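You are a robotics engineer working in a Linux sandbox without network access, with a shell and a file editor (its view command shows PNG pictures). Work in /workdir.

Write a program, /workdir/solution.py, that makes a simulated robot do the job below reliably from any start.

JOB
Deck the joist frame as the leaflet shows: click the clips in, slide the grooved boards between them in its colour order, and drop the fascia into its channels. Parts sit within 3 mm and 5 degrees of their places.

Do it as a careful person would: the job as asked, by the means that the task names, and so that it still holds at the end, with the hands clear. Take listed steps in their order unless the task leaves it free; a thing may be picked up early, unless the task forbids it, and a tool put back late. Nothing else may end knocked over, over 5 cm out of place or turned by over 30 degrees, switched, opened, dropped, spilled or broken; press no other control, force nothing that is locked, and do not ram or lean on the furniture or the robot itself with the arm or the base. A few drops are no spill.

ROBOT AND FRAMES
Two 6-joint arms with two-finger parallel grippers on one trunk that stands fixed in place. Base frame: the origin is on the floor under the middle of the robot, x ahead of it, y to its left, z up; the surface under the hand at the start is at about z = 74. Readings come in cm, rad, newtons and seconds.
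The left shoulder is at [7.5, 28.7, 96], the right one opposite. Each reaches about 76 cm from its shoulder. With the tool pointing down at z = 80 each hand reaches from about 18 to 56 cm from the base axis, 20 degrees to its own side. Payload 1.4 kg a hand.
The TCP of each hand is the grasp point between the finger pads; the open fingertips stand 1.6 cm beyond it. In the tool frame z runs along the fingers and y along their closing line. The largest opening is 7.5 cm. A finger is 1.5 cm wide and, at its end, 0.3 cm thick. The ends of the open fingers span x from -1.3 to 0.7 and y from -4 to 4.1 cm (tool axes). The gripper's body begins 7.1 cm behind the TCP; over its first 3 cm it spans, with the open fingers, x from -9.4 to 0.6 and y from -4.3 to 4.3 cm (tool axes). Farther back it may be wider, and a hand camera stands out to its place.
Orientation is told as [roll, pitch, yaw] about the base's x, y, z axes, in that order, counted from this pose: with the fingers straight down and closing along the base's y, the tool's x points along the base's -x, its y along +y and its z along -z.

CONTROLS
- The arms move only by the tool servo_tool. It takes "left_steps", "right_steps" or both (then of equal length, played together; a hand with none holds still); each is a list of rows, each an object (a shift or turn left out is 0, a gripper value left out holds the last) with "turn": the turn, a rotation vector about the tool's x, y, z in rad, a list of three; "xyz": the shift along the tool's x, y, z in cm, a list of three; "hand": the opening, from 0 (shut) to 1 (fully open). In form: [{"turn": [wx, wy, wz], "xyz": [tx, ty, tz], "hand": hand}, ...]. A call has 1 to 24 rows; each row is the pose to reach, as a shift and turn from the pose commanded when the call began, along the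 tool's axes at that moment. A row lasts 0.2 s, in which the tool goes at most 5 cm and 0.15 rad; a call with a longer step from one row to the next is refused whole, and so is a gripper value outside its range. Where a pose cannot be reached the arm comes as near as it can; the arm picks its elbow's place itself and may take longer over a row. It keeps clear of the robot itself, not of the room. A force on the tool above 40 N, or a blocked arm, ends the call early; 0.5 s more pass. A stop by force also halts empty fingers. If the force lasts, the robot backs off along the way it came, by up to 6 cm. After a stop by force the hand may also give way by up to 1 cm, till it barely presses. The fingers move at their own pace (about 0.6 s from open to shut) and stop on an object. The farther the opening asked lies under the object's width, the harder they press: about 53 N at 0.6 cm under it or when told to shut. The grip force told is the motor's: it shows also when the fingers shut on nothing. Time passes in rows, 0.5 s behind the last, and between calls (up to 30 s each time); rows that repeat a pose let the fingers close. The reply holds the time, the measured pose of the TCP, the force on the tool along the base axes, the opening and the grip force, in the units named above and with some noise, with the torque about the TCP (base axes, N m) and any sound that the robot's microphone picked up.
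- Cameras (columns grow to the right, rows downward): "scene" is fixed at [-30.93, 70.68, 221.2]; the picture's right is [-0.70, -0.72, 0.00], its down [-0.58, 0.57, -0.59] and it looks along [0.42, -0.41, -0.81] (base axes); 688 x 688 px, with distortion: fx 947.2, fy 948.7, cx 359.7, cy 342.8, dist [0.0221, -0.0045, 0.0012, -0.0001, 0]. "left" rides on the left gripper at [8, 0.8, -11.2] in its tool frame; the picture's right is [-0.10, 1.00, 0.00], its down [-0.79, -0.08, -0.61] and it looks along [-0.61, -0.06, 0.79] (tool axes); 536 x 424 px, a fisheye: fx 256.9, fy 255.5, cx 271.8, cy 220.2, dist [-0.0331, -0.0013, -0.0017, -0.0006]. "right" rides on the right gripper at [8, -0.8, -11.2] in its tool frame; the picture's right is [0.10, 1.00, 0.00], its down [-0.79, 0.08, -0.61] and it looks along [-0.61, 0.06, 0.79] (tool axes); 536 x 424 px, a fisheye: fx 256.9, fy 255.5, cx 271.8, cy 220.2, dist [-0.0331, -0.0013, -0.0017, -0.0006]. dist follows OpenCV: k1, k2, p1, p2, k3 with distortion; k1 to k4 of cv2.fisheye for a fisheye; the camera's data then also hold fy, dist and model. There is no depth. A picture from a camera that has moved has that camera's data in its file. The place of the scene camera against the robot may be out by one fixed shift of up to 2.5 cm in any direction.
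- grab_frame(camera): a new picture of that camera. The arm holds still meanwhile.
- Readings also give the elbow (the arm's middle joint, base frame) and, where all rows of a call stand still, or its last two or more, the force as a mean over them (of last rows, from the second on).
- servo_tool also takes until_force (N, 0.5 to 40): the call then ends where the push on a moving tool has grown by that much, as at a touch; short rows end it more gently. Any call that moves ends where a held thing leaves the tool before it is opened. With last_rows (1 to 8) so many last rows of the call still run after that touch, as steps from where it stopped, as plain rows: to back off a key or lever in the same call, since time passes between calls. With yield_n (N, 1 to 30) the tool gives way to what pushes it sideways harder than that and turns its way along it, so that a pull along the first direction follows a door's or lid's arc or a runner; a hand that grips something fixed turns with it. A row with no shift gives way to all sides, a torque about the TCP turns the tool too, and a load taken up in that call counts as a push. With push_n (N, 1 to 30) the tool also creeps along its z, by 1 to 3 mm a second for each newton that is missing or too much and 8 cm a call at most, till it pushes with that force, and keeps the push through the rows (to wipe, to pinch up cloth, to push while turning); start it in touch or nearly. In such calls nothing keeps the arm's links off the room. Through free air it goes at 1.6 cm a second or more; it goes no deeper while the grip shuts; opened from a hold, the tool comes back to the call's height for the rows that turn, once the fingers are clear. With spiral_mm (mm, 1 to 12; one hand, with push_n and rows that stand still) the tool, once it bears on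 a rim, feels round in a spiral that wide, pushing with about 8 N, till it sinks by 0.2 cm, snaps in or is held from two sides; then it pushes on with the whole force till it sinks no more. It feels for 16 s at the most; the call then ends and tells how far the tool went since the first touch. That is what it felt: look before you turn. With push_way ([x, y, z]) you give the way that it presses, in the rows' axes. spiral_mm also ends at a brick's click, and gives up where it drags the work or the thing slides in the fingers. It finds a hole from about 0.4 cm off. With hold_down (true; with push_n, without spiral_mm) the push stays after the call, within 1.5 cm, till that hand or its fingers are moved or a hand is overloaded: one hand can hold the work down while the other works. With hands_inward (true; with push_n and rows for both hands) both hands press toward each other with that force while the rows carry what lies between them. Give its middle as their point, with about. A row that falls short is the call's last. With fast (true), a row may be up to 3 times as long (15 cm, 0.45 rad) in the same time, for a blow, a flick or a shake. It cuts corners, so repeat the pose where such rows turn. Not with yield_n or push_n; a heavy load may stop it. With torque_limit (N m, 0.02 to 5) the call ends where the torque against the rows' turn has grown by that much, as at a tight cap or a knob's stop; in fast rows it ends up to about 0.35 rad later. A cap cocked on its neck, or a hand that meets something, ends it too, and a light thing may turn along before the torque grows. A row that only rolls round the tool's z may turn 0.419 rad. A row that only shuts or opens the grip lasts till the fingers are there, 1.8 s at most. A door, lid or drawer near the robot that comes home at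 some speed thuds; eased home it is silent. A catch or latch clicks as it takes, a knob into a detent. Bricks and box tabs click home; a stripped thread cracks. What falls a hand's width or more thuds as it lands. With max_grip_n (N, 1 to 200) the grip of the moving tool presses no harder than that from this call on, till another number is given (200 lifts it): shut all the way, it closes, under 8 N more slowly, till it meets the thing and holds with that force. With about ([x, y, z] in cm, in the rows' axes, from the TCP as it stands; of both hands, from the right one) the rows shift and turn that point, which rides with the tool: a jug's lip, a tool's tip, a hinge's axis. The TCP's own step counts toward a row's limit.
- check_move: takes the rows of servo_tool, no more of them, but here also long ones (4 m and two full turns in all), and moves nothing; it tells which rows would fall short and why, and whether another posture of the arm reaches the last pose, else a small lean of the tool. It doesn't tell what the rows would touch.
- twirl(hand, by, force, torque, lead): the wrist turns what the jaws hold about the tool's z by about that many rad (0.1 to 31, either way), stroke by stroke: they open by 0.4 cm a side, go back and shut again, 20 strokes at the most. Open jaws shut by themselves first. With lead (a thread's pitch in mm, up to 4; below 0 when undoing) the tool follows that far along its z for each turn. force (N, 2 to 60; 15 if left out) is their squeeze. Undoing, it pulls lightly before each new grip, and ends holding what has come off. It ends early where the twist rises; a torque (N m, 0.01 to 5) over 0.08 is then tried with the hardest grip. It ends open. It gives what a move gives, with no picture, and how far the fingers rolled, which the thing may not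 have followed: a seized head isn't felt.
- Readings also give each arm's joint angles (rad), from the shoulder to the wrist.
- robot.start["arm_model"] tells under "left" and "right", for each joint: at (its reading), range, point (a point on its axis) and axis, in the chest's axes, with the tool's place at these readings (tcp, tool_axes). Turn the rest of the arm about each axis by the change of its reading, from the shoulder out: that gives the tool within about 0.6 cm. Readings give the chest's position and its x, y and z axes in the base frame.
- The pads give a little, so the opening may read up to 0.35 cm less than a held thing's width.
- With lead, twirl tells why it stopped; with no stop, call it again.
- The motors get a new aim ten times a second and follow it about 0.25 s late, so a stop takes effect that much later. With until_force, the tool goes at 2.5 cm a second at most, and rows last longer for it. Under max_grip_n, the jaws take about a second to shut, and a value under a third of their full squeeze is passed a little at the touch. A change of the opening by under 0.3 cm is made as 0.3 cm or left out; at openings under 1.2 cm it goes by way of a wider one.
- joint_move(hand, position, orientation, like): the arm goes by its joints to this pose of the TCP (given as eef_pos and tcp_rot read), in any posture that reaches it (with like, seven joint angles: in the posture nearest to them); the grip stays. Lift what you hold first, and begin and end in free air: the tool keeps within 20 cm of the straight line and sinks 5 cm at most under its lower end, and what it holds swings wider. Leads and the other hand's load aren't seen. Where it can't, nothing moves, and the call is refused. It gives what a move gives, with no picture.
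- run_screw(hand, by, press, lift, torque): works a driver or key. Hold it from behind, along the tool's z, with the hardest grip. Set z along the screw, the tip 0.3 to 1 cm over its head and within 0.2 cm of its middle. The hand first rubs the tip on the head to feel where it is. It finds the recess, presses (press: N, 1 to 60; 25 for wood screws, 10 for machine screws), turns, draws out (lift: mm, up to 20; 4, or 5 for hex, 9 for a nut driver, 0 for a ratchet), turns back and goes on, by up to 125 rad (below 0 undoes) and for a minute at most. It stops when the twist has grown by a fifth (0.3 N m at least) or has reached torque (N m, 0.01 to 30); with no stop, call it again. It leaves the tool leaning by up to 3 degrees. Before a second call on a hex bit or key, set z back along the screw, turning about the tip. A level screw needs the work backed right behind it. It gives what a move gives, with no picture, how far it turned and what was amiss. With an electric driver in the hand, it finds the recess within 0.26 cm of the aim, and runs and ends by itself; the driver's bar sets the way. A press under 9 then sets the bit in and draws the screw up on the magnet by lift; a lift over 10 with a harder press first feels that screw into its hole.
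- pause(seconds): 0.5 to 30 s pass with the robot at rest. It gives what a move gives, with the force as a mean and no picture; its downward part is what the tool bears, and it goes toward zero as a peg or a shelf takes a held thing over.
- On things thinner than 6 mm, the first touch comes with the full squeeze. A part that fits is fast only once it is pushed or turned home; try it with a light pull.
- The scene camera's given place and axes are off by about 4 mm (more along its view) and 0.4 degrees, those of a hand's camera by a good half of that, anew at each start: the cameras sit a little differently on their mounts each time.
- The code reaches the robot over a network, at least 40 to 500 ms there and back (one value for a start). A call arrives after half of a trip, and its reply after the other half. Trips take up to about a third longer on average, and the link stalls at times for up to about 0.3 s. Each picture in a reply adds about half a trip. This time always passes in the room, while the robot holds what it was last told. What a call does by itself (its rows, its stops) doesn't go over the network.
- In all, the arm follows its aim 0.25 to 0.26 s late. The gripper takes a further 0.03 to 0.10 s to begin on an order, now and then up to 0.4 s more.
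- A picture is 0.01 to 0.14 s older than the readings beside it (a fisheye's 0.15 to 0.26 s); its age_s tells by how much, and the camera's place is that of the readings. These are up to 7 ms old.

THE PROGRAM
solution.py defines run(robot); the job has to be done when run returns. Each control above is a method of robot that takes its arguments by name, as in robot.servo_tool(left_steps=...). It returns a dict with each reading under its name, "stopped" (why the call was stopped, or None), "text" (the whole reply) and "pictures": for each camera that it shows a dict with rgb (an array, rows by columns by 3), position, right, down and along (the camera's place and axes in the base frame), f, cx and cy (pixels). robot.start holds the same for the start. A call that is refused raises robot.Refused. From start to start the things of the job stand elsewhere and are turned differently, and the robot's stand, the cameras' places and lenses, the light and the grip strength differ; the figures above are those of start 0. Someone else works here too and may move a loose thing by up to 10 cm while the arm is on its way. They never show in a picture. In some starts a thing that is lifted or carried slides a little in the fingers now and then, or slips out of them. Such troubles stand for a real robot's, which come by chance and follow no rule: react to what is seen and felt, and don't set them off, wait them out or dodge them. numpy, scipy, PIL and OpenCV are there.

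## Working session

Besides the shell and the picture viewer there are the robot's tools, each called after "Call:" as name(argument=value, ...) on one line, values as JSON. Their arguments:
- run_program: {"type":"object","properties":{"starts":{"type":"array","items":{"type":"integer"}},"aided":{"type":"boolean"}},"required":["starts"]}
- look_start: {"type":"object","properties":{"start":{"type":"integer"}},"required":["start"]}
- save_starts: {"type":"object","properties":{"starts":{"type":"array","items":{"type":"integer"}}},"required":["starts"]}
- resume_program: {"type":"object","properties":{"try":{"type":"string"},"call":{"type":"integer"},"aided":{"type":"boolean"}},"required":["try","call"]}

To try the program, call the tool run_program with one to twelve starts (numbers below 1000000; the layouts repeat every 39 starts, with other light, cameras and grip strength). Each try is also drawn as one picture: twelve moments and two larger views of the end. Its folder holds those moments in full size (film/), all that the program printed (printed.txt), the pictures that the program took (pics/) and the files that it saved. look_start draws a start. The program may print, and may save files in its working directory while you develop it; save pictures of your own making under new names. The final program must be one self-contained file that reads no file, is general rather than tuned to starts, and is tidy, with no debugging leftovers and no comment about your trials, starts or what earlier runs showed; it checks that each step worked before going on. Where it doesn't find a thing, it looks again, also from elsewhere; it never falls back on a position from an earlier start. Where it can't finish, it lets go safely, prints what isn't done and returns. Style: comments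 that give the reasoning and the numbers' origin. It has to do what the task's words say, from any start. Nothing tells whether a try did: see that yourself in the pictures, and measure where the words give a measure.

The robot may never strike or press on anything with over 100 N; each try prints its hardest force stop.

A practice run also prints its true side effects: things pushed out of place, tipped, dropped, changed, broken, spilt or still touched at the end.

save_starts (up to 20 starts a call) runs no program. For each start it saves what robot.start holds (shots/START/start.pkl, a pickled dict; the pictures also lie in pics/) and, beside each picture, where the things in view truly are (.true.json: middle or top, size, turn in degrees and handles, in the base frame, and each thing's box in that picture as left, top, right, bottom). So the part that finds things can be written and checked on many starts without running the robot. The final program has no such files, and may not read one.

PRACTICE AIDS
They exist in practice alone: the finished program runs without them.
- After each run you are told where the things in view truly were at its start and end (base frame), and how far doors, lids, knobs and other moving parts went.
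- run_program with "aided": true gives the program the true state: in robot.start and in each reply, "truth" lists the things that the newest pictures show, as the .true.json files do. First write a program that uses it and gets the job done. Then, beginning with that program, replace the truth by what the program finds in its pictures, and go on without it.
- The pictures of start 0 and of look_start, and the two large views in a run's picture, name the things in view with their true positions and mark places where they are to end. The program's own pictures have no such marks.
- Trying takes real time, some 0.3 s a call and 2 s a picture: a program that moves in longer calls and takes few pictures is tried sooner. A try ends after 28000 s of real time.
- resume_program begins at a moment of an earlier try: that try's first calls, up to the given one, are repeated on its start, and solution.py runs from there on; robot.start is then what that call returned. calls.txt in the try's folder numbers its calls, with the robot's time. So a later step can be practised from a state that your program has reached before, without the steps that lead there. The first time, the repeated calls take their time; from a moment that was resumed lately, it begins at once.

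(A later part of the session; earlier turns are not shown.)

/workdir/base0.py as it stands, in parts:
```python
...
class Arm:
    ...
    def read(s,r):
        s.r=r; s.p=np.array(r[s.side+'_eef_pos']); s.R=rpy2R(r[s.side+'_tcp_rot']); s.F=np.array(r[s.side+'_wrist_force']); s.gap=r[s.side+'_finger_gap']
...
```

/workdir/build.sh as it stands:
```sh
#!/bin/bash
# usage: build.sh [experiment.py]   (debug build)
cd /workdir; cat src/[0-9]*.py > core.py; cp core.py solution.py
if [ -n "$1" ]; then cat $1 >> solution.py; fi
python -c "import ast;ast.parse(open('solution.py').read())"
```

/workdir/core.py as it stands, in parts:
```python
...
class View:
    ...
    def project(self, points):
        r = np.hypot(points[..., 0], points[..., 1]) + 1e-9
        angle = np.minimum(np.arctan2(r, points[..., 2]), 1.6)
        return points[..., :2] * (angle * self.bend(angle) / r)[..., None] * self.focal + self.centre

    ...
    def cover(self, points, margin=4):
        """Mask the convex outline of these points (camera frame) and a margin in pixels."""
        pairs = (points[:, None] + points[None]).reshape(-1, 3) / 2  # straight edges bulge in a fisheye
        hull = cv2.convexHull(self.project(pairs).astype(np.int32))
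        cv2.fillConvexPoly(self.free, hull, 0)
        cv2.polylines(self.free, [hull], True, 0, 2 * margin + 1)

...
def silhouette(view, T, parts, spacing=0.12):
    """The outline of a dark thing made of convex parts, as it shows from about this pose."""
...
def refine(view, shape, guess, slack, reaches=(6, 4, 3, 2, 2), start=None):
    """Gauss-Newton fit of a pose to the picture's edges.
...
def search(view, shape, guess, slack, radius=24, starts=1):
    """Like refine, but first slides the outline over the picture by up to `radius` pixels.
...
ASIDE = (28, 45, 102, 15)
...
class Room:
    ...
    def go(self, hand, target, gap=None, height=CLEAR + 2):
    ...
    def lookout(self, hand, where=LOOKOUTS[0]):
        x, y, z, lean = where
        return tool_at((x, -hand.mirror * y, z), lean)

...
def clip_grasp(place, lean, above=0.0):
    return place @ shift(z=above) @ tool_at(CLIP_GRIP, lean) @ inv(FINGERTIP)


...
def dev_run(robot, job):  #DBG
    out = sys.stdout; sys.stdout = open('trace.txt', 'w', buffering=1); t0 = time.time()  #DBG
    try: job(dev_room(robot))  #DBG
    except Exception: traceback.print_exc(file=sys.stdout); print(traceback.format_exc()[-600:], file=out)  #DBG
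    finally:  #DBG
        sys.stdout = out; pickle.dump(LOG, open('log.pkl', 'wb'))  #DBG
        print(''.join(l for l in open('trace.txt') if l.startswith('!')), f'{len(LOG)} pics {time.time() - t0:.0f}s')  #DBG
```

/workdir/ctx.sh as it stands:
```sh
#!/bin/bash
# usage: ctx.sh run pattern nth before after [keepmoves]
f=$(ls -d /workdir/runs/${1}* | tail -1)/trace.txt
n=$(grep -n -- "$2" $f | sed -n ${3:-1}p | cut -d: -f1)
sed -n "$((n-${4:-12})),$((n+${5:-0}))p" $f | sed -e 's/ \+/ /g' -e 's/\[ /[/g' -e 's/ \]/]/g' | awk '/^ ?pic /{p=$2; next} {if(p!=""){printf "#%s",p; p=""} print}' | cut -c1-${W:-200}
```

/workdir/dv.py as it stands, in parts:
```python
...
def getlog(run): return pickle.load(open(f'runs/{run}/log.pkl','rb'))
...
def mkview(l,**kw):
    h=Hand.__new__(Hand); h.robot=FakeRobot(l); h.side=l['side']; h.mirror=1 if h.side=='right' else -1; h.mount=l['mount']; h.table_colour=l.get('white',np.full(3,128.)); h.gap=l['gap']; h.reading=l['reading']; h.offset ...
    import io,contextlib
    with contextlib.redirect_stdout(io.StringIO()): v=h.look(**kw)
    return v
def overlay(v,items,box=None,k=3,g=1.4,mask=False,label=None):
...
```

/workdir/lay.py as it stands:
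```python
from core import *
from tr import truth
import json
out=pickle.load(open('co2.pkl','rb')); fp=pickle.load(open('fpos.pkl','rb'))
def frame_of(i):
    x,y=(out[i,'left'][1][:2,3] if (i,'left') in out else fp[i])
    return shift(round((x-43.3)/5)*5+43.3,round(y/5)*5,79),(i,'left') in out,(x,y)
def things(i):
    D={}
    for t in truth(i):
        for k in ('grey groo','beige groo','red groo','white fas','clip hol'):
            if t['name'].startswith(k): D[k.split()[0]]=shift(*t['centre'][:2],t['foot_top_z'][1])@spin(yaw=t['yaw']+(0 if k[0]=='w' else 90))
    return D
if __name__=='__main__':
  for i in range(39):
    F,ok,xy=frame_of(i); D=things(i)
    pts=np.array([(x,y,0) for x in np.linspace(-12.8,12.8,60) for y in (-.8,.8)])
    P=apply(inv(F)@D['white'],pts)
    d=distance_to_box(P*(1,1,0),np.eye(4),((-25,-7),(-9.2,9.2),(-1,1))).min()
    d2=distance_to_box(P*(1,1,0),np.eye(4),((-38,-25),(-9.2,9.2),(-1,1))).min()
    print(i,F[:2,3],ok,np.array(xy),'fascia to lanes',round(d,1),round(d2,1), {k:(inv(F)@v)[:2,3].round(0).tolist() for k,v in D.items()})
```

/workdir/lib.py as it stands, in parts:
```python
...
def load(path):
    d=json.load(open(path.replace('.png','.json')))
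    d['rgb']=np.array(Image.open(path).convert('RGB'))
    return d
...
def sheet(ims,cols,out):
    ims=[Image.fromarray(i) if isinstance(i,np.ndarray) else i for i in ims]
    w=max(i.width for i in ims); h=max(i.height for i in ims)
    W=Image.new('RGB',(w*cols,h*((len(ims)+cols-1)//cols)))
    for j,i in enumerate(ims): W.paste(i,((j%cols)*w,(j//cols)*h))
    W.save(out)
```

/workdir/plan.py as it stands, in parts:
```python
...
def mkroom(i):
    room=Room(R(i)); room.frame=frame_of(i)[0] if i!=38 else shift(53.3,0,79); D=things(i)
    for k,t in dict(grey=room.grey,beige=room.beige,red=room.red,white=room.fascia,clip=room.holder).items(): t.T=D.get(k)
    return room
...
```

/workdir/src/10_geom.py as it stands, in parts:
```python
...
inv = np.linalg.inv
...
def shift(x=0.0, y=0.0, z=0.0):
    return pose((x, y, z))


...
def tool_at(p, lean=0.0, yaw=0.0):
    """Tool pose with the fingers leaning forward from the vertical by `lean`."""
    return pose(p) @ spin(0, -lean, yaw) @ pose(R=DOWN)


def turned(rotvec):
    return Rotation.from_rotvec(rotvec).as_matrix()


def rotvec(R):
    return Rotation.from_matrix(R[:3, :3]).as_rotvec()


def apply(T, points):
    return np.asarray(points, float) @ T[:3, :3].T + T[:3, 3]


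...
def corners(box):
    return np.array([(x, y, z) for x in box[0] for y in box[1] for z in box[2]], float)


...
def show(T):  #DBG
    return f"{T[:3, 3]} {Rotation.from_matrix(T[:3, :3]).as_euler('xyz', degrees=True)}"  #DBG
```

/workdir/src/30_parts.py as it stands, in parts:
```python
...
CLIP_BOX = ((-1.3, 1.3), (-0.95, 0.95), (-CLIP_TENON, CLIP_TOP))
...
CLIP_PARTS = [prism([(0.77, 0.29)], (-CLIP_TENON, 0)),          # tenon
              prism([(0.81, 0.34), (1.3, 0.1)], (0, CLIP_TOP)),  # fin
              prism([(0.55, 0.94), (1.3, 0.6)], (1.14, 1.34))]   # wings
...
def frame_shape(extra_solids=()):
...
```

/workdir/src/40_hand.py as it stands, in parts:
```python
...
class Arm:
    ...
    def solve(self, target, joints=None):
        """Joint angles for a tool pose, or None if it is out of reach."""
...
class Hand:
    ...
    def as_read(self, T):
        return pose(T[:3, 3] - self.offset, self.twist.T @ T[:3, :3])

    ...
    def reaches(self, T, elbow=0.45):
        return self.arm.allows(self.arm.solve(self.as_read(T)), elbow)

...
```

```bash
cd /workdir && for r in 023_start11 023_start21 023_start15; do echo $r; sed -e 's/ \+/ /g' -e 's/\[ /[/g' -e 's/ \]/]/g' runs/$r/trace.txt | awk '/HOP/{h=$0} /^ clip [0-9]/{c=$2} /^ frame [0-9]/{f=$2} /clip at/{a=b; b=$0} /^! rim/{print h, c, f, a, b}' | sed -e "s/HOP ('s[a-z]*', ([^)]*))//" -e 's/clip at//g'| cut -c1-170; done; ./ctx.sh 023_start11 "! rim" 3 16 12
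```

```text
023_start11
 right 35 (5.0, -9.6) 0.84/49 0.94/172   [0.06 -0.01 1.64] [-0.19 0.22 -0.13]   [0.32 0.09 1.] [0.06 -0.57 -0.21]
 right 35 (5.0, -9.6) 0.80/49 0.93/174   [-0.06 0.04 1.62] [0.03 0.33 -0.05]   [0.32 -0.09 0.91] [0.14 -0.35 -0.28]
 right 40 (5.0, -3.2) 0.98/49 0.85/169   [0.02 -0.08 1.48] [0.06 0.56 0.]   [0.13 -0.11 0.94] [-0.02 0.22 -0.2]
 right 40 (5.0, -3.2) 0.96/49 0.88/169   [0.03 -0.01 1.78] [-0.12 -0.02 0.08]   [0.57 0.28 1.2] [0.55 -1.61 -0.04]
 right 40 (5.0, -3.2) 0.94/49 0.87/166   [0.06 0.05 1.67] [0.21 -0.72 0.29]   [0.75 0.37 1.18] [0.95 -2.54 0.19]
 right 40 (5.0, -3.2) 0.90/50 0.85/170   [-0. 0.09 1.53] [-0.12 -0.18 0.27]   [0.58 0.33 1.22] [0.55 -1.67 0.22]
 right 40 (5.0, -3.2) 0.92/50 0.86/168   [0.07 -0.02 1.57] [-0.11 0.44 0.31]   [0.18 0.03 1.07] [0.03 0.04 0.3]
 right 40 (5.0, -3.2) 0.92/50 0.84/174   [-0.01 0.01 1.72] [0.17 0.42 -0.21]   [0.45 0.25 1.18] [0.88 -0.95 -0.22]
023_start21
 right 35 (5.0, 9.6) 0.91/47 0.90/193   [-0.1 0.06 1.61] [-0.16 -1.07 -0.2]   [0.39 0.37 1.19] [0.79 -2.21 -0.31]
 right 30 (5.0, -3.2) 0.91/47 0.88/204   [-0.04 0.03 1.64] [-0.04 -0.6 0.25]   [0.47 0.5 1.21] [0.4 -2.09 0.39]
 right 30 (-5.0, -3.2) 0.83/48 0.91/199   [0.03 0.07 1.55] [-0.25 -0.45 -0.2]   [0.05 0.11 1.11] [-0.15 -0.56 -0.21]
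 right 30 (-5.0, -9.6) 0.84/49 0.92/179   [-0.11 0.05 1.56] [0.11 -0.84 0.46]   [0.21 0.23 1.2] [0.34 -1.76 0.5]
 right 30 (-5.0, -9.6) 0.85/48 0.95/179   [-0.05 0.01 1.6] [-0.41 -0.18 0.12]   [0.06 0.09 1.03] [-0.41 -0.18 0.12]
 right 30 (-5.0, -9.6) 0.92/48 0.92/179   [0.06 -0.09 1.6] [-0.19 -0.3 0.02]   [0.11 -0.06 1.05] [-0.14 -0.93 -0.06]
023_start15
 right 30 (5.0, 3.2) 0.83/47 0.90/206   [-0.01 0.02 1.53] [0.23 -0.57 -0.34]   [0.17 0.08 1.11] [0.38 -0.86 -0.37]
 right 30 (5.0, -9.6) 0.94/50 0.90/150   [0.05 0.09 1.72] [0.34 -1.71 0.34]   [0.66 0.36 1.23] [0.98 -3.38 0.3]
 right 30 (5.0, -9.6) 0.89/47 0.89/148   [0.06 0.02 1.74] [-0.07 -0.43 -0.05]   [0.1 0.04 1.02] [-0.07 -0.55 -0.05]
 right 30 (5.0, -9.6) 0.88/48 0.91/149   [-0. -0.05 1.53] [0.1 -1.57 -0.29]   [0.61 0.19 1.18] [0.66 -3.06 -0.33]
 right 30 (5.0, -9.6) 0.91/47 0.88/147   [0.07 -0.16 1.62] [-0.23 0.81 0.44]   [0.26 -0.08 1.1] [-0.33 0.46 0.39]
 right 30 (-5.0, -9.6) 0.98/49 0.90/173   [0.02 -0.02 1.61] [-0.21 0.25 -0.29]   [0.62 0.42 1.23] [0.46 -1.19 -0.21]
 held [1.51 0. 2.87] [180. -40.49 180.] tip [-0.13 0. 1.56] [180. 40.49 180.]
 r t=227.3 n=6 at [62.24 -14.55 83.97] lag [0.01 -0.01 -1.18] F [3.9 1.2 -0.8] gap 0.55/51 
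 r t=229.4 n=7 at [62.54 -7.97 86.67] lag [-0.04 0.07 0.01] F [-0.6 0.1 0.9] gap 0.55/51 
#41 clip 0.98/49 moved [0.09 0.01 0.09] [0.04 -0.3 0.16]
 frame 0.92/176 offset [-0.25 0.09 0.33] twist [1.52 -1.07 0.55]
 clip at [-0.06 0.32 4.53] [1.38 0.32 0.74]
 r t=231.6 n=5 at [62.64 -8.07 83.84] lag [0.1 0.05 0.12] F [-0.1 -0.6 0.3] gap 0.55/51 
 r t=232.8 n=2 at [62.43 -8.08 83.37] lag [0.03 0.02 -0.25] F [0.5 0.5 0.4] gap 0.55/51 
 r t=233.9 n=2 at [62.51 -8.06 83.63] lag [0.03 0.01 -0.35] F [-1.1 -0.4 0.1] gap 0.55/51 
#42 clip 0.98/49 moved [-0.01 0.01 -0.02] [-0.06 0.56 0.09]
 frame 0.85/169 offset [-0.23 0.01 0.28] twist [1.53 -1.06 0.51]
 clip at [0.02 -0.08 1.48] [0.06 0.56 0.]
 r t=236.6 n=7 at [62.62 -8.16 83.04] lag [0.12 -0.01 0.88] F [-9.4 -3.9 3.9] gap 0.55/51 
 clip at [0.13 -0.11 0.94] [-0.02 0.22 -0.2]
! rim
 r t=238.8 n=7 at [62.35 -8.14 84.52] lag [-0.15 0.01 -1.14] F [-5.6 -2.7 -1.5] gap 0.55/51 
 r t=240.0 n=2 at [62.55 -8.16 84.02] lag [-0.08 -0.09 -0.86] F [3.4 2.2 0.9] gap 0.55/51 
 r t=241.2 n=2 at [62.49 -8.04 83.86] lag [-0.07 -0.07 -0.74] F [1. 0.6 0.] gap 0.55/51 
#43 clip 0.96/49 moved [0.02 0. -0.01] [-0.01 -0.05 0.14]
 frame 0.88/169 offset [-0.22 -0.02 0.3] twist [1.57 -1.01 0.53]
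 clip at [0.03 -0.01 1.78] [-0.12 -0.02 0.08]
 r t=243.9 n=8 at [62.95 -7.82 83.28] lag [0.38 0.18 0.74] F [0.8 0.2 2.] gap 0.55/51 
 clip at [0.57 0.28 1.2] [0.55 -1.61 -0.04]
! rim
 r t=246.1 n=7 at [62.53 -8.01 84.87] lag [-0.04 -0.01 -1.17] F [0.7 0.2 0.2] gap 0.55/50 
 r t=247.4 n=3 at [62.45 -7.93 84.29] lag [-0.05 0.03 -0.63] F [-5.6 -3.4 -0.5] gap 0.55/51 
```

```bash
cd /workdir && cat > f3.py <<'EOF'
from dv import *
import sys
def one(run,i,held_lean,slot,F,box=None,k=5):
    l=getlog(run)[i]; v=mkview(l); cam=l['pose']@l['mount']
    held=inv(clip_grasp(np.eye(4),held_lean)); g=inv(l['mount'])@held
    for _ in range(3):
        fit=refine(v,silhouette(v,g,CLIP_PARTS),g,(0.15,0.03,0.15,0.5,2,0.5),(4,3,2,2)); g=fit.T
    sil=silhouette(v,g,CLIP_PARTS); free=v.free.copy()
    v.cover(apply(g,corners(CLIP_BOX)),2)
    ff=search(v,frame_shape(),inv(cam)@F,(1,1,1,3,3,3)); v.free=free
    print(i,fit.share,ff.share,show(inv(ff.T@shift(*slot))@g))
    c=v.project(apply(g,(0,0,-0.5)))
    return overlay(v,[(sil,g),(frame_shape(),ff.T)],(c[0]-65,c[1]-45,c[0]+65,c[1]+45),k,g=1.5,label=i)
if __name__=='__main__':
    F=shift(58.3,-4.85,79)
    sheet([one('023_start11',i,40,(5,-3.2),F) for i in (42,43,44,45)],2,'v/a.png')
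EOF
python f3.py
```

```text
42 0.9795918367346939 0.7711442786069652 [ 0.16 -0.07  1.4 ] [ 0.02  1.46 -0.17]
43 0.9795918367346939 0.7931034482758621 [0.19 0.   1.69] [-0.11  0.75 -0.18]
44 0.9591836734693877 0.78 [0.22 0.16 1.58] [0.25 0.04 0.12]
45 0.8571428571428571 0.7607655502392344 [0.05 0.07 1.39] [-0.02 -0.05 -0.18]
```

View /workdir/v/a.png

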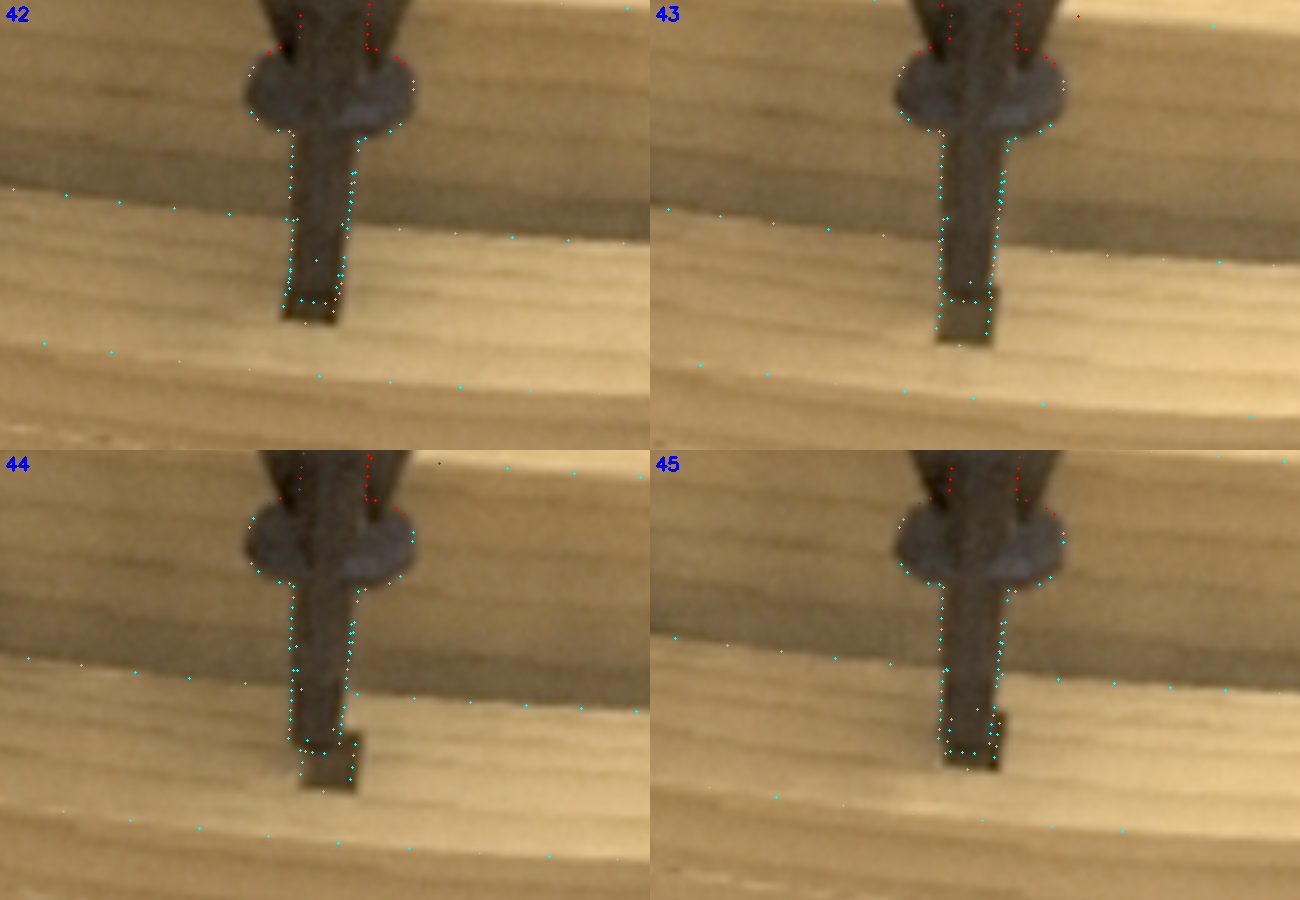

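```bash
cd /workdir && cat > r1.py <<'EOF'
import re,glob,numpy as np,sys
rows=[]
for r in sorted(sum([glob.glob(f'runs/{a}_*') for a in sys.argv[1:]],[])):
    L=open(r+'/trace.txt').read().split('\n'); moves=[]
    num=lambda s:np.array(s.split(),float)
    for i,l in enumerate(L):
        m=re.match(r'   ([lr]) t=\S+ n=(\d+) at \[(.*?)\] lag \[(.*?)\]',l)
        if m: moves.append((m[1],int(m[2]),num(m[3]),num(m[4])))
        if l.startswith('   pic') or 'HOP' in l: pass
        m=re.match(r'  (clip at|in slot|over slot) \[(.*?)\]',l)
        if m:
            p=num(m[2])
            if L[i-1].startswith(('   l t','   r t')) and 'spiral' not in L[i-1] or 'spiral' in L[i-1]:
                k=-2 if 'spiral' not in L[i-1] else -3
                rows.append((r[5:],moves[k][0],p[2]<0.7 and k==-2,prev,moves[k][3],moves[k][2]-moves[k-1][2],p))
            prev=p
np.set_printoptions(precision=2,suppress=True)
for ok in (True,False):
    R=[x for x in rows if x[2]==ok]
    print(ok,len(R),'over',np.mean([x[3] for x in R],0),np.std([x[3] for x in R],0),'end',np.mean([x[6] for x in R],0),np.std([x[6] for x in R],0))
    print(' lagz',np.sort([x[4][2] for x in R]))
    print(' x',np.sort([x[3][0] for x in R])); print(' y',np.sort([x[3][1] for x in R]))
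    print(' sides',''.join(sorted(x[1] for x in R)))
EOF
python r1.py 011 022 023
```

```text
True 50 over [0.   0.01 1.56] [0.05 0.06 0.12] end [0.07 0.03 0.18] [0.06 0.05 0.08]
 lagz [-3.03 -2.22 -1.2  -0.78 -0.37 -0.33 -0.33 -0.3  -0.29 -0.28 -0.26 -0.26
 -0.22 -0.22 -0.21 -0.21 -0.14 -0.1  -0.09 -0.09 -0.09 -0.08 -0.07 -0.06
 -0.06 -0.05 -0.04 -0.04 -0.03 -0.02 -0.02  0.02  0.02  0.05  0.08  0.1
  0.11  0.12  0.15  0.16  0.22  0.23  0.23  0.23  0.23  0.28  0.33  0.4
  0.8   1.06]
 x [-0.11 -0.08 -0.08 -0.07 -0.07 -0.06 -0.06 -0.05 -0.05 -0.05 -0.04 -0.04
 -0.04 -0.04 -0.04 -0.03 -0.03 -0.03 -0.02 -0.02 -0.02 -0.02 -0.02 -0.01
 -0.01 -0.    0.01  0.01  0.02  0.02  0.02  0.02  0.03  0.03  0.04  0.04
  0.04  0.04  0.05  0.05  0.05  0.05  0.06  0.06  0.07  0.08  0.09  0.1
  0.1   0.14]
 y [-0.11 -0.1  -0.09 -0.07 -0.06 -0.06 -0.06 -0.06 -0.06 -0.05 -0.04 -0.04
 -0.03 -0.03 -0.03 -0.02 -0.02 -0.02 -0.01 -0.01  0.   -0.    0.    0.01
  0.02  0.02  0.03  0.03  0.04  0.04  0.04  0.05  0.05  0.05  0.05  0.06
  0.06  0.07  0.07  0.07  0.07  0.08  0.08  0.08  0.09  0.09  0.09  0.1
  0.1   0.18]
 sides lllllllrrrrrrrrrrrrrrrrrrrrrrrrrrrrrrrrrrrrrrrrrrr
False 24 over [-0.    0.02  1.62] [0.06 0.08 0.08] end [0.35 0.22 1.1 ] [0.23 0.24 0.2 ]
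 lagz [-0.93 -0.9  -0.8  -0.78 -0.74 -0.7  -0.67 -0.63 -0.63 -0.62 -0.5  -0.48
 -0.46 -0.39 -0.37 -0.35 -0.26 -0.23 -0.2  -0.16 -0.13 -0.09 -0.09  0.01]
 x [-0.11 -0.1  -0.1  -0.07 -0.06 -0.05 -0.04 -0.01 -0.01 -0.   -0.   -0.
  0.02  0.02  0.02  0.03  0.03  0.05  0.06  0.06  0.06  0.06  0.07  0.07]
 y [-0.16 -0.09 -0.08 -0.05 -0.03 -0.02 -0.02 -0.01 -0.01  0.01  0.01  0.02
  0.02  0.03  0.04  0.05  0.05  0.06  0.07  0.08  0.08  0.09  0.09  0.25]
 sides rrrrrrrrrrrrrrrrrrrrrrrr
```

```bash
cd /workdir && grep -n "DETOUR\|FETCH\|RELOC\|POST" runs/023_start11/trace.txt | tail -8; W=300 ./ctx.sh 023_start11 Setback 5 3; cat > k1.py <<'EOF'
from plan import *
room=mkroom(11); h=room.left; print(np.degrees(h.arm.limits))
L=getlog=pickle.load(open('runs/023_start11/log.pkl','rb'))
h.twist=turned(np.radians([-1.7,-3.2,-2.1]))
for lean in (10,20,25,30,35):
    for x in (46,41.6,40,38):
        j=h.arm.solve(h.as_read(tool_at((x,-11.2,85.4),lean)))
        print(lean,x,None if j is None else np.degrees(j).round(0),h.reaches(tool_at((x,-11.2,85.4),lean)))
EOF
python k1.py; grep -n "FETCH red" -A12 runs/023_start11/trace.txt | cut -c1-150 | head -20; tail -n +1 runs/023_start11/calls.txt | sed -n '425,432p' | cut -c1-200
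```

```text
628:FETCH grey board left 4 (np.float64(2.441566531532959), 0) (0.2, 0)
670:FETCH grey board left 7 (1.3, 0) (1.3, 0)
686:POST 0.057 apart 9.8 [ -2. -15.  17.] lean 35 yaw 60
754:FETCH beige board left 5 (0.3, 0) (np.float64(0.5479428254812597), 0)
769:POST 0.050 apart 8.9 [-10. -19.  17.] lean 35 yaw 20
825:FETCH red board left 7 (1.3, 0) (np.float64(2.028777268422123), 0)
840:POST 0.045 apart 8.4 [ -2. -15.  13.] lean 20 yaw 40
 l t=750.5 n=18 at [31.01 27.1 101.46] lag [0.01 0.1 -0.54] F [-0.6 -0.5 -0.7] gap 3.36/0 ['stops so far: 1']
 r t=753.6 n=12 at [56.16 -26.06 92.38] lag [-0.11 0.18 0.38] F [0.7 0.2 1.2] gap 1.46/0 ['stops so far: 1']
 l t=756.9 n=18 at [39.75 -4.21 88.98] lag [-1.87 7.02 3.58] F [2.1 -1.5 -0.2] gap 3.36/0 ['left hand out of reach, approached as far as the arm can: row 12 (row 12: joint 4 at its end (1 is at the shoulder); short by 1.6 cm and 0.017 rad)', 'stops so far: 1']
Setback: the left arm was stopped on its way.
[[-148.  -88.    2.  -88.    2. -118.]
 [ 173.  118.  175.   88.  178.  118.]]
10 46 None False
10 41.6 None False
10 40 None False
10 38 None False
20 46 None False
20 41.6 None False
20 40 None False
20 38 [ 53.  66.  30.  75. 105.  54.] True
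25 46 None False
25 41.6 None False
25 40 [ 53.  66.  32.  71. 109.  52.] True
25 38 [ 54.  60.  43.  66. 109.  54.] True
30 46 None False
30 41.6 [ 53.  63.  37.  65. 113.  51.] True
30 40 [ 54.  59.  45.  61. 113.  53.] True
30 38 [ 56.  55.  52.  59. 113.  55.] True
35 46 None False
35 41.6 [ 54.  58.  48.  56. 117.  51.] True
35 40 [ 55.  55.  54.  54. 117.  53.] True
35 38 [ 57.  52.  60.  52. 118.  55.] True
825:FETCH red board left 7 (1.3, 0) (np.float64(2.028777268422123), 0)
826-   r t=694.3 n=9 at [ 27.93 -44.82 102.21] lag [-0.07  0.18  0.21] F [-0.7  0.4 -1.4] gap 7.49/0  ['stops so far: 1']
827-   l t=698.6 n=18 at [37.7  23.79 82.19] lag [-0.02 -0.08  0.03] F [ 0.1 -0.9  0.8] gap 7.08/0  ['stops so far: 1']
828-   pic 115 left
829-   red board 1.00/134 like 0.93
830-   at [40.4  16.78 76.5 ] [  0.     0.   -69.23] twist [-1.   -5.25 -2.3 ] moved [ 0.17 -0.35 -0.36] [-1.48 -0.18 -0.55]
831-   l t=700.8 n=5 at [37.8  23.76 79.05] lag [ 0.01 -0.04 -0.08] F [ 0.4 -0.4  0.2] gap 7.08/0  ['stops so far: 1']
832-   pic 116 left
833-   red board 1.00/134 like 0.94
834-   at [40.38 16.73 76.5 ] [  0.     0.   -69.32] twist [-0.98 -5.24 -2.3 ] moved [ 0.04 -0.04  0.08] [-0.01 -0.02 -0.09]
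835-   l t=702.7 n=4 at [37.8  23.7  76.18] lag [ 0.06 -0.02 -0.05] F [1.3 0.2 0.9] gap 7.08/0  ['stops so far: 1']
836-  grasp off [-0.01  0.01  0.02] [ 0.19  0.08 -0.3 ]
837-   l t=704.3 n=3 at [37.72 23.69 76.13] lag [-0.02 -0.03 -0.1 ] F [-0.5  0.   0.6] gap 5.57/51  ['stops so far: 1']
425 718.7 s grab_frame
426 720.9 s servo_tool
427 722.0 s servo_tool
428 722.3 s grab_frame
429 728.2 s servo_tool
430 730.6 s servo_tool
431 730.8 s grab_frame
432 732.2 s pause
```

```bash
cd /workdir && cat > x9.py <<'EOF'
def job(room):
    L,R=room.hands
    room.go(L,room.lookout(L,ASIDE)); room.go(R,room.lookout(R))
    def chk(h,*Ts):
        rows=[{'xyz':(inv(h.aim)@T)[:3,3].tolist(),'turn':rotvec(inv(h.aim)@T).tolist()} for T in Ts]
        t=time.time(); r=h.robot.check_move(**{h.side+'_steps':rows}); print('!',{k:v for k,v in r.items() if k!='pictures'},round(time.time()-t,1))
    chk(R,tool_at((23,11,86),0,60),tool_at((22.8,10.9,76),0,60))
    chk(R,tool_at((35,0,86),20,0),tool_at((35,0,76),20,0))
    chk(R,tool_at((35,0,86),20,0),tool_at((75,0,76),20,0),tool_at((35,0,76),20,0))
    chk(R,tool_at((30,35,86),20,0),tool_at((12,0,80),0,0),tool_at((35,0,76),20,0))
def run(robot): dev_run(robot,job)
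EOF
./build.sh x9.py;  W=200 ./ctx.sh 023_start21 Setback 2 8 14;  W=200 ./ctx.sh 023_start21 Setback 3 8 26
```

```text
 beige board 0.96/114 like 0.55
 at [61.4 28.24 76.5] [0. 0. 6.26] twist [0.37 1.41 0.25] moved [-0.02 -0.25 -0.] [-0.03 0.06 -0.33]
 l t=460.6 n=5 at [55.25 27.51 76.21] lag [0.58 0.39 0.38] F [-0.8 0.5 1.1] gap 7.11/0 
 l t=461.8 n=2 at [54.96 27.46 75.82] lag [0.64 0.31 0.06] F [2.2 0.6 0.4] gap 7.11/0 
 grasp off [0.05 -0.04 -0.3] [0.13 -0.23 0.36]
 l t=463.3 n=3 at [54.82 27.42 75.78] lag [0.5 0.27 0.02] F [-4.3 0.1 0.2] gap 5.57/55 
 l t=464.9 n=4 at [54.07 27.39 77.61] lag [-0.25 0.24 -1.15] F [-7.2 0.7 -1.] gap 5.57/55 
 l t=466.6 n=22 at [53.29 27.56 85.77] lag [29.26 32.61 1.95] F [-1.2 0.3 -0.1] gap 0.0/28 ['stopped in row 4 (left hand): the held thing left the tool; the commanded pose is now the measured one']
Setback: what the left hand held has slipped out.
! 466.6 452.9 what the left hand held has slipped out
 r t=469.1 n=9 at [30.74 -27.12 101.56] lag [-0.26 -0.12 -0.44] F [-0.2 0.2 0.8] gap 7.48/0 
 l t=472.4 n=13 at [31.28 26.73 102.1] lag [0.28 -0.27 0.1] F [0.3 0.7 0.7] gap 0.0/27 
 l t=474.3 n=3 at [31.22 26.8 102.11] lag [0.22 -0.2 0.11] F [0.3 -1.1 -0.4] gap 7.5/0 
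#84 frame 0.99/173 offset [0.17 0.09 -0.45] twist [0.14 0.96 0.41]
 frame 0.99/175 offset [0.1 -0.01 -0.08] twist [0.45 1.01 -0.95]
 review fascia [1.]
 review red board [0.83 1.]
 review clip holder [1. 0.98]
 review beige board []
 beige board 1.00/134 like 0.95
 beige board 1.00/134 like 0.95
 r t=671.6 n=3 at [34.16 -28.85 81.08] lag [-0.05 -0.18 -0.08] F [-0.9 0.7 0.9] gap 1.56/55 
 r t=673.1 n=4 at [33.94 -28.95 83.45] lag [-0.27 -0.28 -0.71] F [1.3 -0.2 -3.8] gap 1.56/55 
 r t=677.4 n=18 at [35.44 -17.22 91.01] lag [-0.24 -0.3 -0.67] F [-4.8 -2.6 -3.4] gap 1.54/55 
 r t=681.7 n=18 at [37.46 -5.41 89.79] lag [0.04 -0.52 -0.39] F [-0.5 -1. -1.6] gap 1.54/56 
POST 0.123 apart 4.1 [-14. 15. 21.] lean 35 yaw 0
 l t=689.5 n=15 at [34.28 9.96 100.16] lag [-0.05 0.01 0.16] F [-0.3 1.3 -1.1] gap 1.54/0 
#112 frame 0.94/50 offset [0.32 -0. -0.43] twist [0.24 1.12 0.32]
Setback: the frame does not show.
! 689.5 681.7 the frame does not show
 r t=691.5 n=5 at [37.53 -5.36 92.15] lag [0.11 -0.47 -1.03] F [4.5 3.1 -1.2] gap 1.54/55 
 l t=695.4 n=15 at [28. 44.85 102.05] lag [-0. -0.15 0.05] F [-0.9 -1. -0.4] gap 1.54/0 
 r t=697.5 n=7 at [33.27 -5.22 83.67] lag [-0.05 -0.33 -0.51] F [0.6 -0.1 -1.7] gap 1.54/55 
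 r t=698.8 n=3 at [33.48 -4.77 82.56] lag [0.11 -0.21 -0.13] F [0.4 0.5 0.4] gap 1.54/55 
 r t=699.9 n=2 at [33.54 -4.67 82.35] lag [0.32 0.01 0.04] F [0.4 -0.8 1.8] gap 1.54/56 
 r t=702.0 n=7 at [33.69 -4.45 81.72] lag [0.47 0.23 1.38] F [-1.1 -1.4 9.2] gap 1.54/55 
 put [0.44 -0.36 0.54] [-0.69 -0.92 -0.24]
 r t=703.9 n=3 at [33.7 -4.5 81.84] lag [0.48 0.18 1.5] F [0.1 -0.1 -0.3] gap 3.63/0 
 r t=706.0 n=7 at [33.22 -4.98 84.47] lag [0. -0.3 -0.87] F [0. -0.5 0.2] gap 3.63/0 
 l t=708.5 n=9 at [30.8 27.04 101.94] lag [-0.2 0.04 -0.06] F [0.4 0.7 -0.1] gap 1.54/0 
 l t=710.6 n=3 at [30.87 27.01 101.93] lag [-0.13 0.01 -0.07] F [-0.3 0.4 0.1] gap 7.46/0 
 r t=715.5 n=21 at [31.04 -26.96 101.44] lag [0.04 0.04 -0.56] F [-0.3 -0.3 -0.8] gap 3.63/0 
 r t=717.2 n=3 at [31.05 -27.05 101.51] lag [0.05 -0.05 -0.49] F [0.1 -0.2 -0.2] gap 7.5/0 
#114 frame 0.96/114 offset [0.41 0.03 -0.39] twist [0.1 1.23 0.33]
 frame 0.99/121 offset [0.28 -0.05 -0.31] twist [0.7 1.13 -0.72]
 review fascia [1. 1.]
 review clip holder [1. 1.]
FETCH fascia left 3 (0.0, 180) (0.0, 180)
 r t=721.2 n=9 at [27.63 -45.18 101.79] lag [-0.37 -0.18 -0.21] F [-1.3 1.1 -0.5] gap 7.5/0 
 l t=725.9 n=20 at [33.99 -4.81 87.47] lag [0.31 -0.03 0.26] F [-0.9 1.5 0.5] gap 3.56/0 
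#115 frame 0.80/54 offset [0.58 0.9 -0.26] twist [2.3 0.93 0.6]
 fascia 0.87/164 like 0.95
```

Call:
run_program(starts=[15], aided=true)

```text
start 15: the program ran to its end; ended at 6 s after 6 calls; force stops 0; side effects: none; picture: runs/024_start15/film.png
truly, at the start (base frame, cm): grey grooved board middle [52.3, 16.8, 75.2], turned -98.0 degrees; beige grooved board middle [52.1, 29.4, 75.2], turned -89.0 degrees; red grooved board middle [25.5, 16.5, 75.2], turned -30.0 degrees; white fascia board middle [20.8, -22.6, 77.7], turned -100.0 degrees; black deck clip middle [33.5, -28.6, 76.6], turned -63.0 degrees; black deck clip middle [35.3, -31.9, 76.6], turned -63.0 degrees; black deck clip middle [37.0, -35.3, 76.6], turned -63.0 degrees; black deck clip middle [38.7, -38.7, 76.6], turned -63.0 degrees; black deck clip middle [38.0, -26.3, 76.6], turned -63.0 degrees; black deck clip middle [39.7, -29.7, 76.6], turned -63.0 degrees; black deck clip middle [41.5, -33.1, 76.6], turned -63.0 degrees; black deck clip middle [43.2, -36.4, 76.6], turned -63.0 degrees; clip holder middle [38.4, -32.5, 75.0], turned -63.0 degrees; deck leaflet middle [66.4, -14.4, 87.3], turned -98.0 degrees; folded blue t-shirt middle [34.7, -70.2, 77.1], turned -89.0 degrees
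truly, at the end (base frame, cm): grey grooved board middle [52.3, 16.8, 75.2], turned -98.0 degrees; beige grooved board middle [52.1, 29.4, 75.2], turned -89.0 degrees; red grooved board middle [25.5, 16.5, 75.2], turned -30.0 degrees; white fascia board middle [20.8, -22.6, 77.7], turned -100.0 degrees; black deck clip middle [33.5, -28.6, 76.6], turned -63.0 degrees; black deck clip middle [35.3, -31.9, 76.6], turned -63.0 degrees; black deck clip middle [37.0, -35.3, 76.6], turned -63.0 degrees; black deck clip middle [38.7, -38.7, 76.6], turned -63.0 degrees; black deck clip middle [38.0, -26.3, 76.6], turned -63.0 degrees; black deck clip middle [39.7, -29.7, 76.6], turned -63.0 degrees; black deck clip middle [41.5, -33.1, 76.6], turned -63.0 degrees; black deck clip middle [43.2, -36.4, 76.6], turned -63.0 degrees; clip holder middle [38.4, -32.5, 75.0], turned -63.0 degrees; orange border piece middle [37.2, 43.9, 75.1], turned -1.0 degrees; brown border piece middle [37.2, 50.5, 75.1], turned 1.0 degrees; brown border piece middle [37.2, 57.1, 75.1], turned 1.0 degrees
9.6 cm and 0.0 rad; another posture of the arm reaches the last pose)', 'right hand would fall short': 'row 1, 2, 3 (row 1: joint 4 at its end (1 is at the shoulder); short by 19.6 cm and 0.0 rad; another posture of the arm reaches the last pose)', 'truth': [{'name': 'grey grooved board', 'centre': [52.3, 16.8, 75.2], 'size': [5.6, 17.0, 2.5], 'yaw': -98.0, 'tilt': 0, 'foot_top_z': [74.0, 76.5]}, {'name': 'beige grooved board', 'centre': [52.1, 29.4, 75.2], 'size': [5.6, 17.0, 2.5], 'yaw': -89.0, 'tilt': 0, 'foot_top_z': [74.0, 76.5]}, {'name': 'red grooved board', 'centre': [25.5, 16.5, 75.2], 'size': [5.6, 17.0, 2.5], 'yaw': -30.0, 'tilt': 0, 'foot_top_z': [74.0, 76.5]}, {'name': 'white fascia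 board', 'centre': [20.8, -22.6, 77.7], 'size': [25.6, 1.6, 7.5], 'yaw': -100.0, 'tilt': 0, 'foot_top_z': [74.0, 81.5]}, {'name': 'black deck clip', 'centre': [33.5, -28.6, 76.6], 'size': [1.9, 2.6, 3.7], 'yaw': -63.0, 'tilt': 0, 'foot_top_z': [74.8, 78.4]}, {'name': 'black deck clip', 'centre': [35.3, -31.9, 76.6], 'size': [1.9, 2.6, 3.7], 'yaw': -63.0, 'tilt': 0, 'foot_top_z': [74.8, 78.4]}, {'name': 'black deck clip', 'centre': [37.0, -35.3, 76.6], 'size': [1.9, 2.6, 3.7], 'yaw': -63.0, 'tilt': 0, 'foot_top_z': [74.8, 78.4]}, {'name': 'black deck clip', 'centre': [38.7, -38.7, 76.6], 'size': [1.9, 2.6, 3.7], 'yaw': -63.0, 'tilt': 0, 'foot_top_z': [74.8, 78.4]}, {'name': 'black deck clip', 'centre': [38.0, -26.3, 76.6], 'size': [1.9, 2.6, 3.7], 'yaw': -63.0, 'tilt': 0, 'foot_top_z': [74.8, 78.4]}, {'name': 'black deck clip', 'centre': [39.7, -29.7, 76.6], 'size': [1.9, 2.6, 3.7], 'yaw': -63.0, 'tilt': 0, 'foot_top_z': [74.8, 78.4]}, {'name': 'black deck clip', 'centre': [41.5, -33.1, 76.6], 'size': [1.9, 2.6, 3.7], 'yaw': -63.0, 'tilt': 0, 'foot_top_z': [74.8, 78.4]}, {'name': 'black deck clip', 'centre': [43.2, -36.4, 76.6], 'size': [1.9, 2.6, 3.7], 'yaw': -63.0, 'tilt': 0, 'foot_top_z': [74.8, 78.4]}, {'name': 'clip holder', 'centre': [38.4, -32.5, 75.0], 'size': [16.0, 10.0, 2.0], 'yaw': -63.0, 'tilt': 0, 'foot_top_z': [74.0, 76.0]}, {'name': 'orange border piece', 'centre': [37.2, 43.9, 75.1], 'size': [12.3, 3.2, 2.2], 'yaw': -1.0, 'tilt': 0, 'foot_top_z': [74.0, 76.2]}, {'name': 'brown border piece', 'centre': [37.2, 50.5, 75.1], 'size': [12.3, 3.2, 2.2], 'yaw': 1.0, 'tilt': 0, 'foot_top_z': [74.0, 76.2]}, {'name': 'brown border piece', 'centre': [37.2, 57.1, 75.1], 'size': [12.3, 3.2, 2.2], 'yaw': 1.0, 'tilt': 0, 'foot_top_z': [74.0, 76.2]}]} 0.2
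 0 pics 3s
```

```bash
cd /workdir && ls && wc -l src/*.py && cat build.sh && cat src/10_geom.py
```

```text
ba.pkl
ba.py
base0.py
build.sh
ch.py
cl.py
co.pkl
co.py
co2.pkl
co2.py
co3.py
co4.py
core.py
ctx.sh
distr.py
dv.py
edge.py
f0.py
f1.py
f2.py
f3.py
fing.py
fing2.py
fpos.pkl
g1.py
g2.py
g3.py
g4.py
hull.py
k1.py
kin.py
last.sh
lay.py
lib.py
m0.py
pf.py
pics
plan.py
plan2.py
r1.py
re1.py
runs
shots
solution.py
src
st.py
start0
t1.py
t2.py
t3.py
t4.py
t5.py
tr.py
v
vw.py
w1.py
w2.py
white.pkl
x3.py
x4.py
x5.py
x6.py
x7.py
x8.py
x9.py
   97 src/10_geom.py
  330 src/20_vision.py
  150 src/30_parts.py
  236 src/40_hand.py
  246 src/50_room.py
  185 src/60_clips.py
   83 src/65_watch.py
  161 src/70_porter.py
  167 src/75_boards.py
   94 src/80_fascia.py
   35 src/85_job.py
   37 src/89_dev.py
 1821 total
#!/bin/bash
# usage: build.sh [experiment.py]   (debug build)
cd /workdir; cat src/[0-9]*.py > core.py; cp core.py solution.py
if [ -n "$1" ]; then cat $1 >> solution.py; fi
python -c "import ast;ast.parse(open('solution.py').read())"
import functools
import itertools

import cv2
import numpy as np
from scipy.spatial.transform import Rotation
import pickle  #DBG
np.set_printoptions(linewidth=200, suppress=True, precision=2)  #DBG
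LOG = []  #DBG

# ---------------------------------------------------------------------------
# Poses: 4x4 matrices, lengths in cm, angles in degrees unless said otherwise
# ---------------------------------------------------------------------------

inv = np.linalg.inv
norm = np.linalg.norm
DOWN = np.diag([-1.0, 1.0, -1.0])  # tool axes at roll = pitch = yaw = 0


class Setback(Exception):
    """A step did not work; the text says what was seen."""


class Slip(Setback):
    """A held thing has left the fingers."""


def pose(p=(0, 0, 0), R=None):
    T = np.eye(4)
    T[:3, 3] = p
    if R is not None:
        T[:3, :3] = R
    return T


def shift(x=0.0, y=0.0, z=0.0):
    return pose((x, y, z))


def spin(roll=0.0, pitch=0.0, yaw=0.0):
    return pose(R=Rotation.from_euler('xyz', [roll, pitch, yaw], degrees=True).as_matrix())


def tool_at(p, lean=0.0, yaw=0.0):
    """Tool pose with the fingers leaning forward from the vertical by `lean`."""
    return pose(p) @ spin(0, -lean, yaw) @ pose(R=DOWN)


def turned(rotvec):
    return Rotation.from_rotvec(rotvec).as_matrix()


def rotvec(R):
    return Rotation.from_matrix(R[:3, :3]).as_rotvec()


def apply(T, points):
    return np.asarray(points, float) @ T[:3, :3].T + T[:3, 3]


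def between(A, B, part):
    return pose(A[:3, 3] + part * (B - A)[:3, 3], turned(part * rotvec(B[:3, :3] @ A[:3, :3].T)) @ A[:3, :3])


def heading(T):
    return np.degrees(np.arctan2(T[1, 0], T[0, 0]))


def tilt(T):
    return np.degrees(np.arccos(np.clip(T[2, 2], -1, 1)))


def corners(box):
    return np.array([(x, y, z) for x in box[0] for y in box[1] for z in box[2]], float)


def grown(box, margin):
    return np.array(box, float) + (-margin, margin)


def levelled(camera, seen, height):
    """The camera's true pose, given a thing that it has `seen` and that lies level at this height."""
    up = camera[:3, :3] @ seen[:3, 2]
    axis = np.cross(up, (0, 0, 1))
    camera = pose(camera[:3, 3], turned(axis / (norm(axis) + 1e-12) * np.arccos(min(up[2], 1))) @ camera[:3, :3])
    return shift(z=height - (camera @ seen)[2, 3]) @ camera


def distance_to_box(points, T, box):
    local, (low, high) = apply(inv(T), points), np.array(box, float).T
    return norm(np.maximum(np.maximum(low - local, local - high), 0), axis=-1)


def show(T):  #DBG
    return f"{T[:3, 3]} {Rotation.from_matrix(T[:3, :3]).as_euler('xyz', degrees=True)}"  #DBG
```

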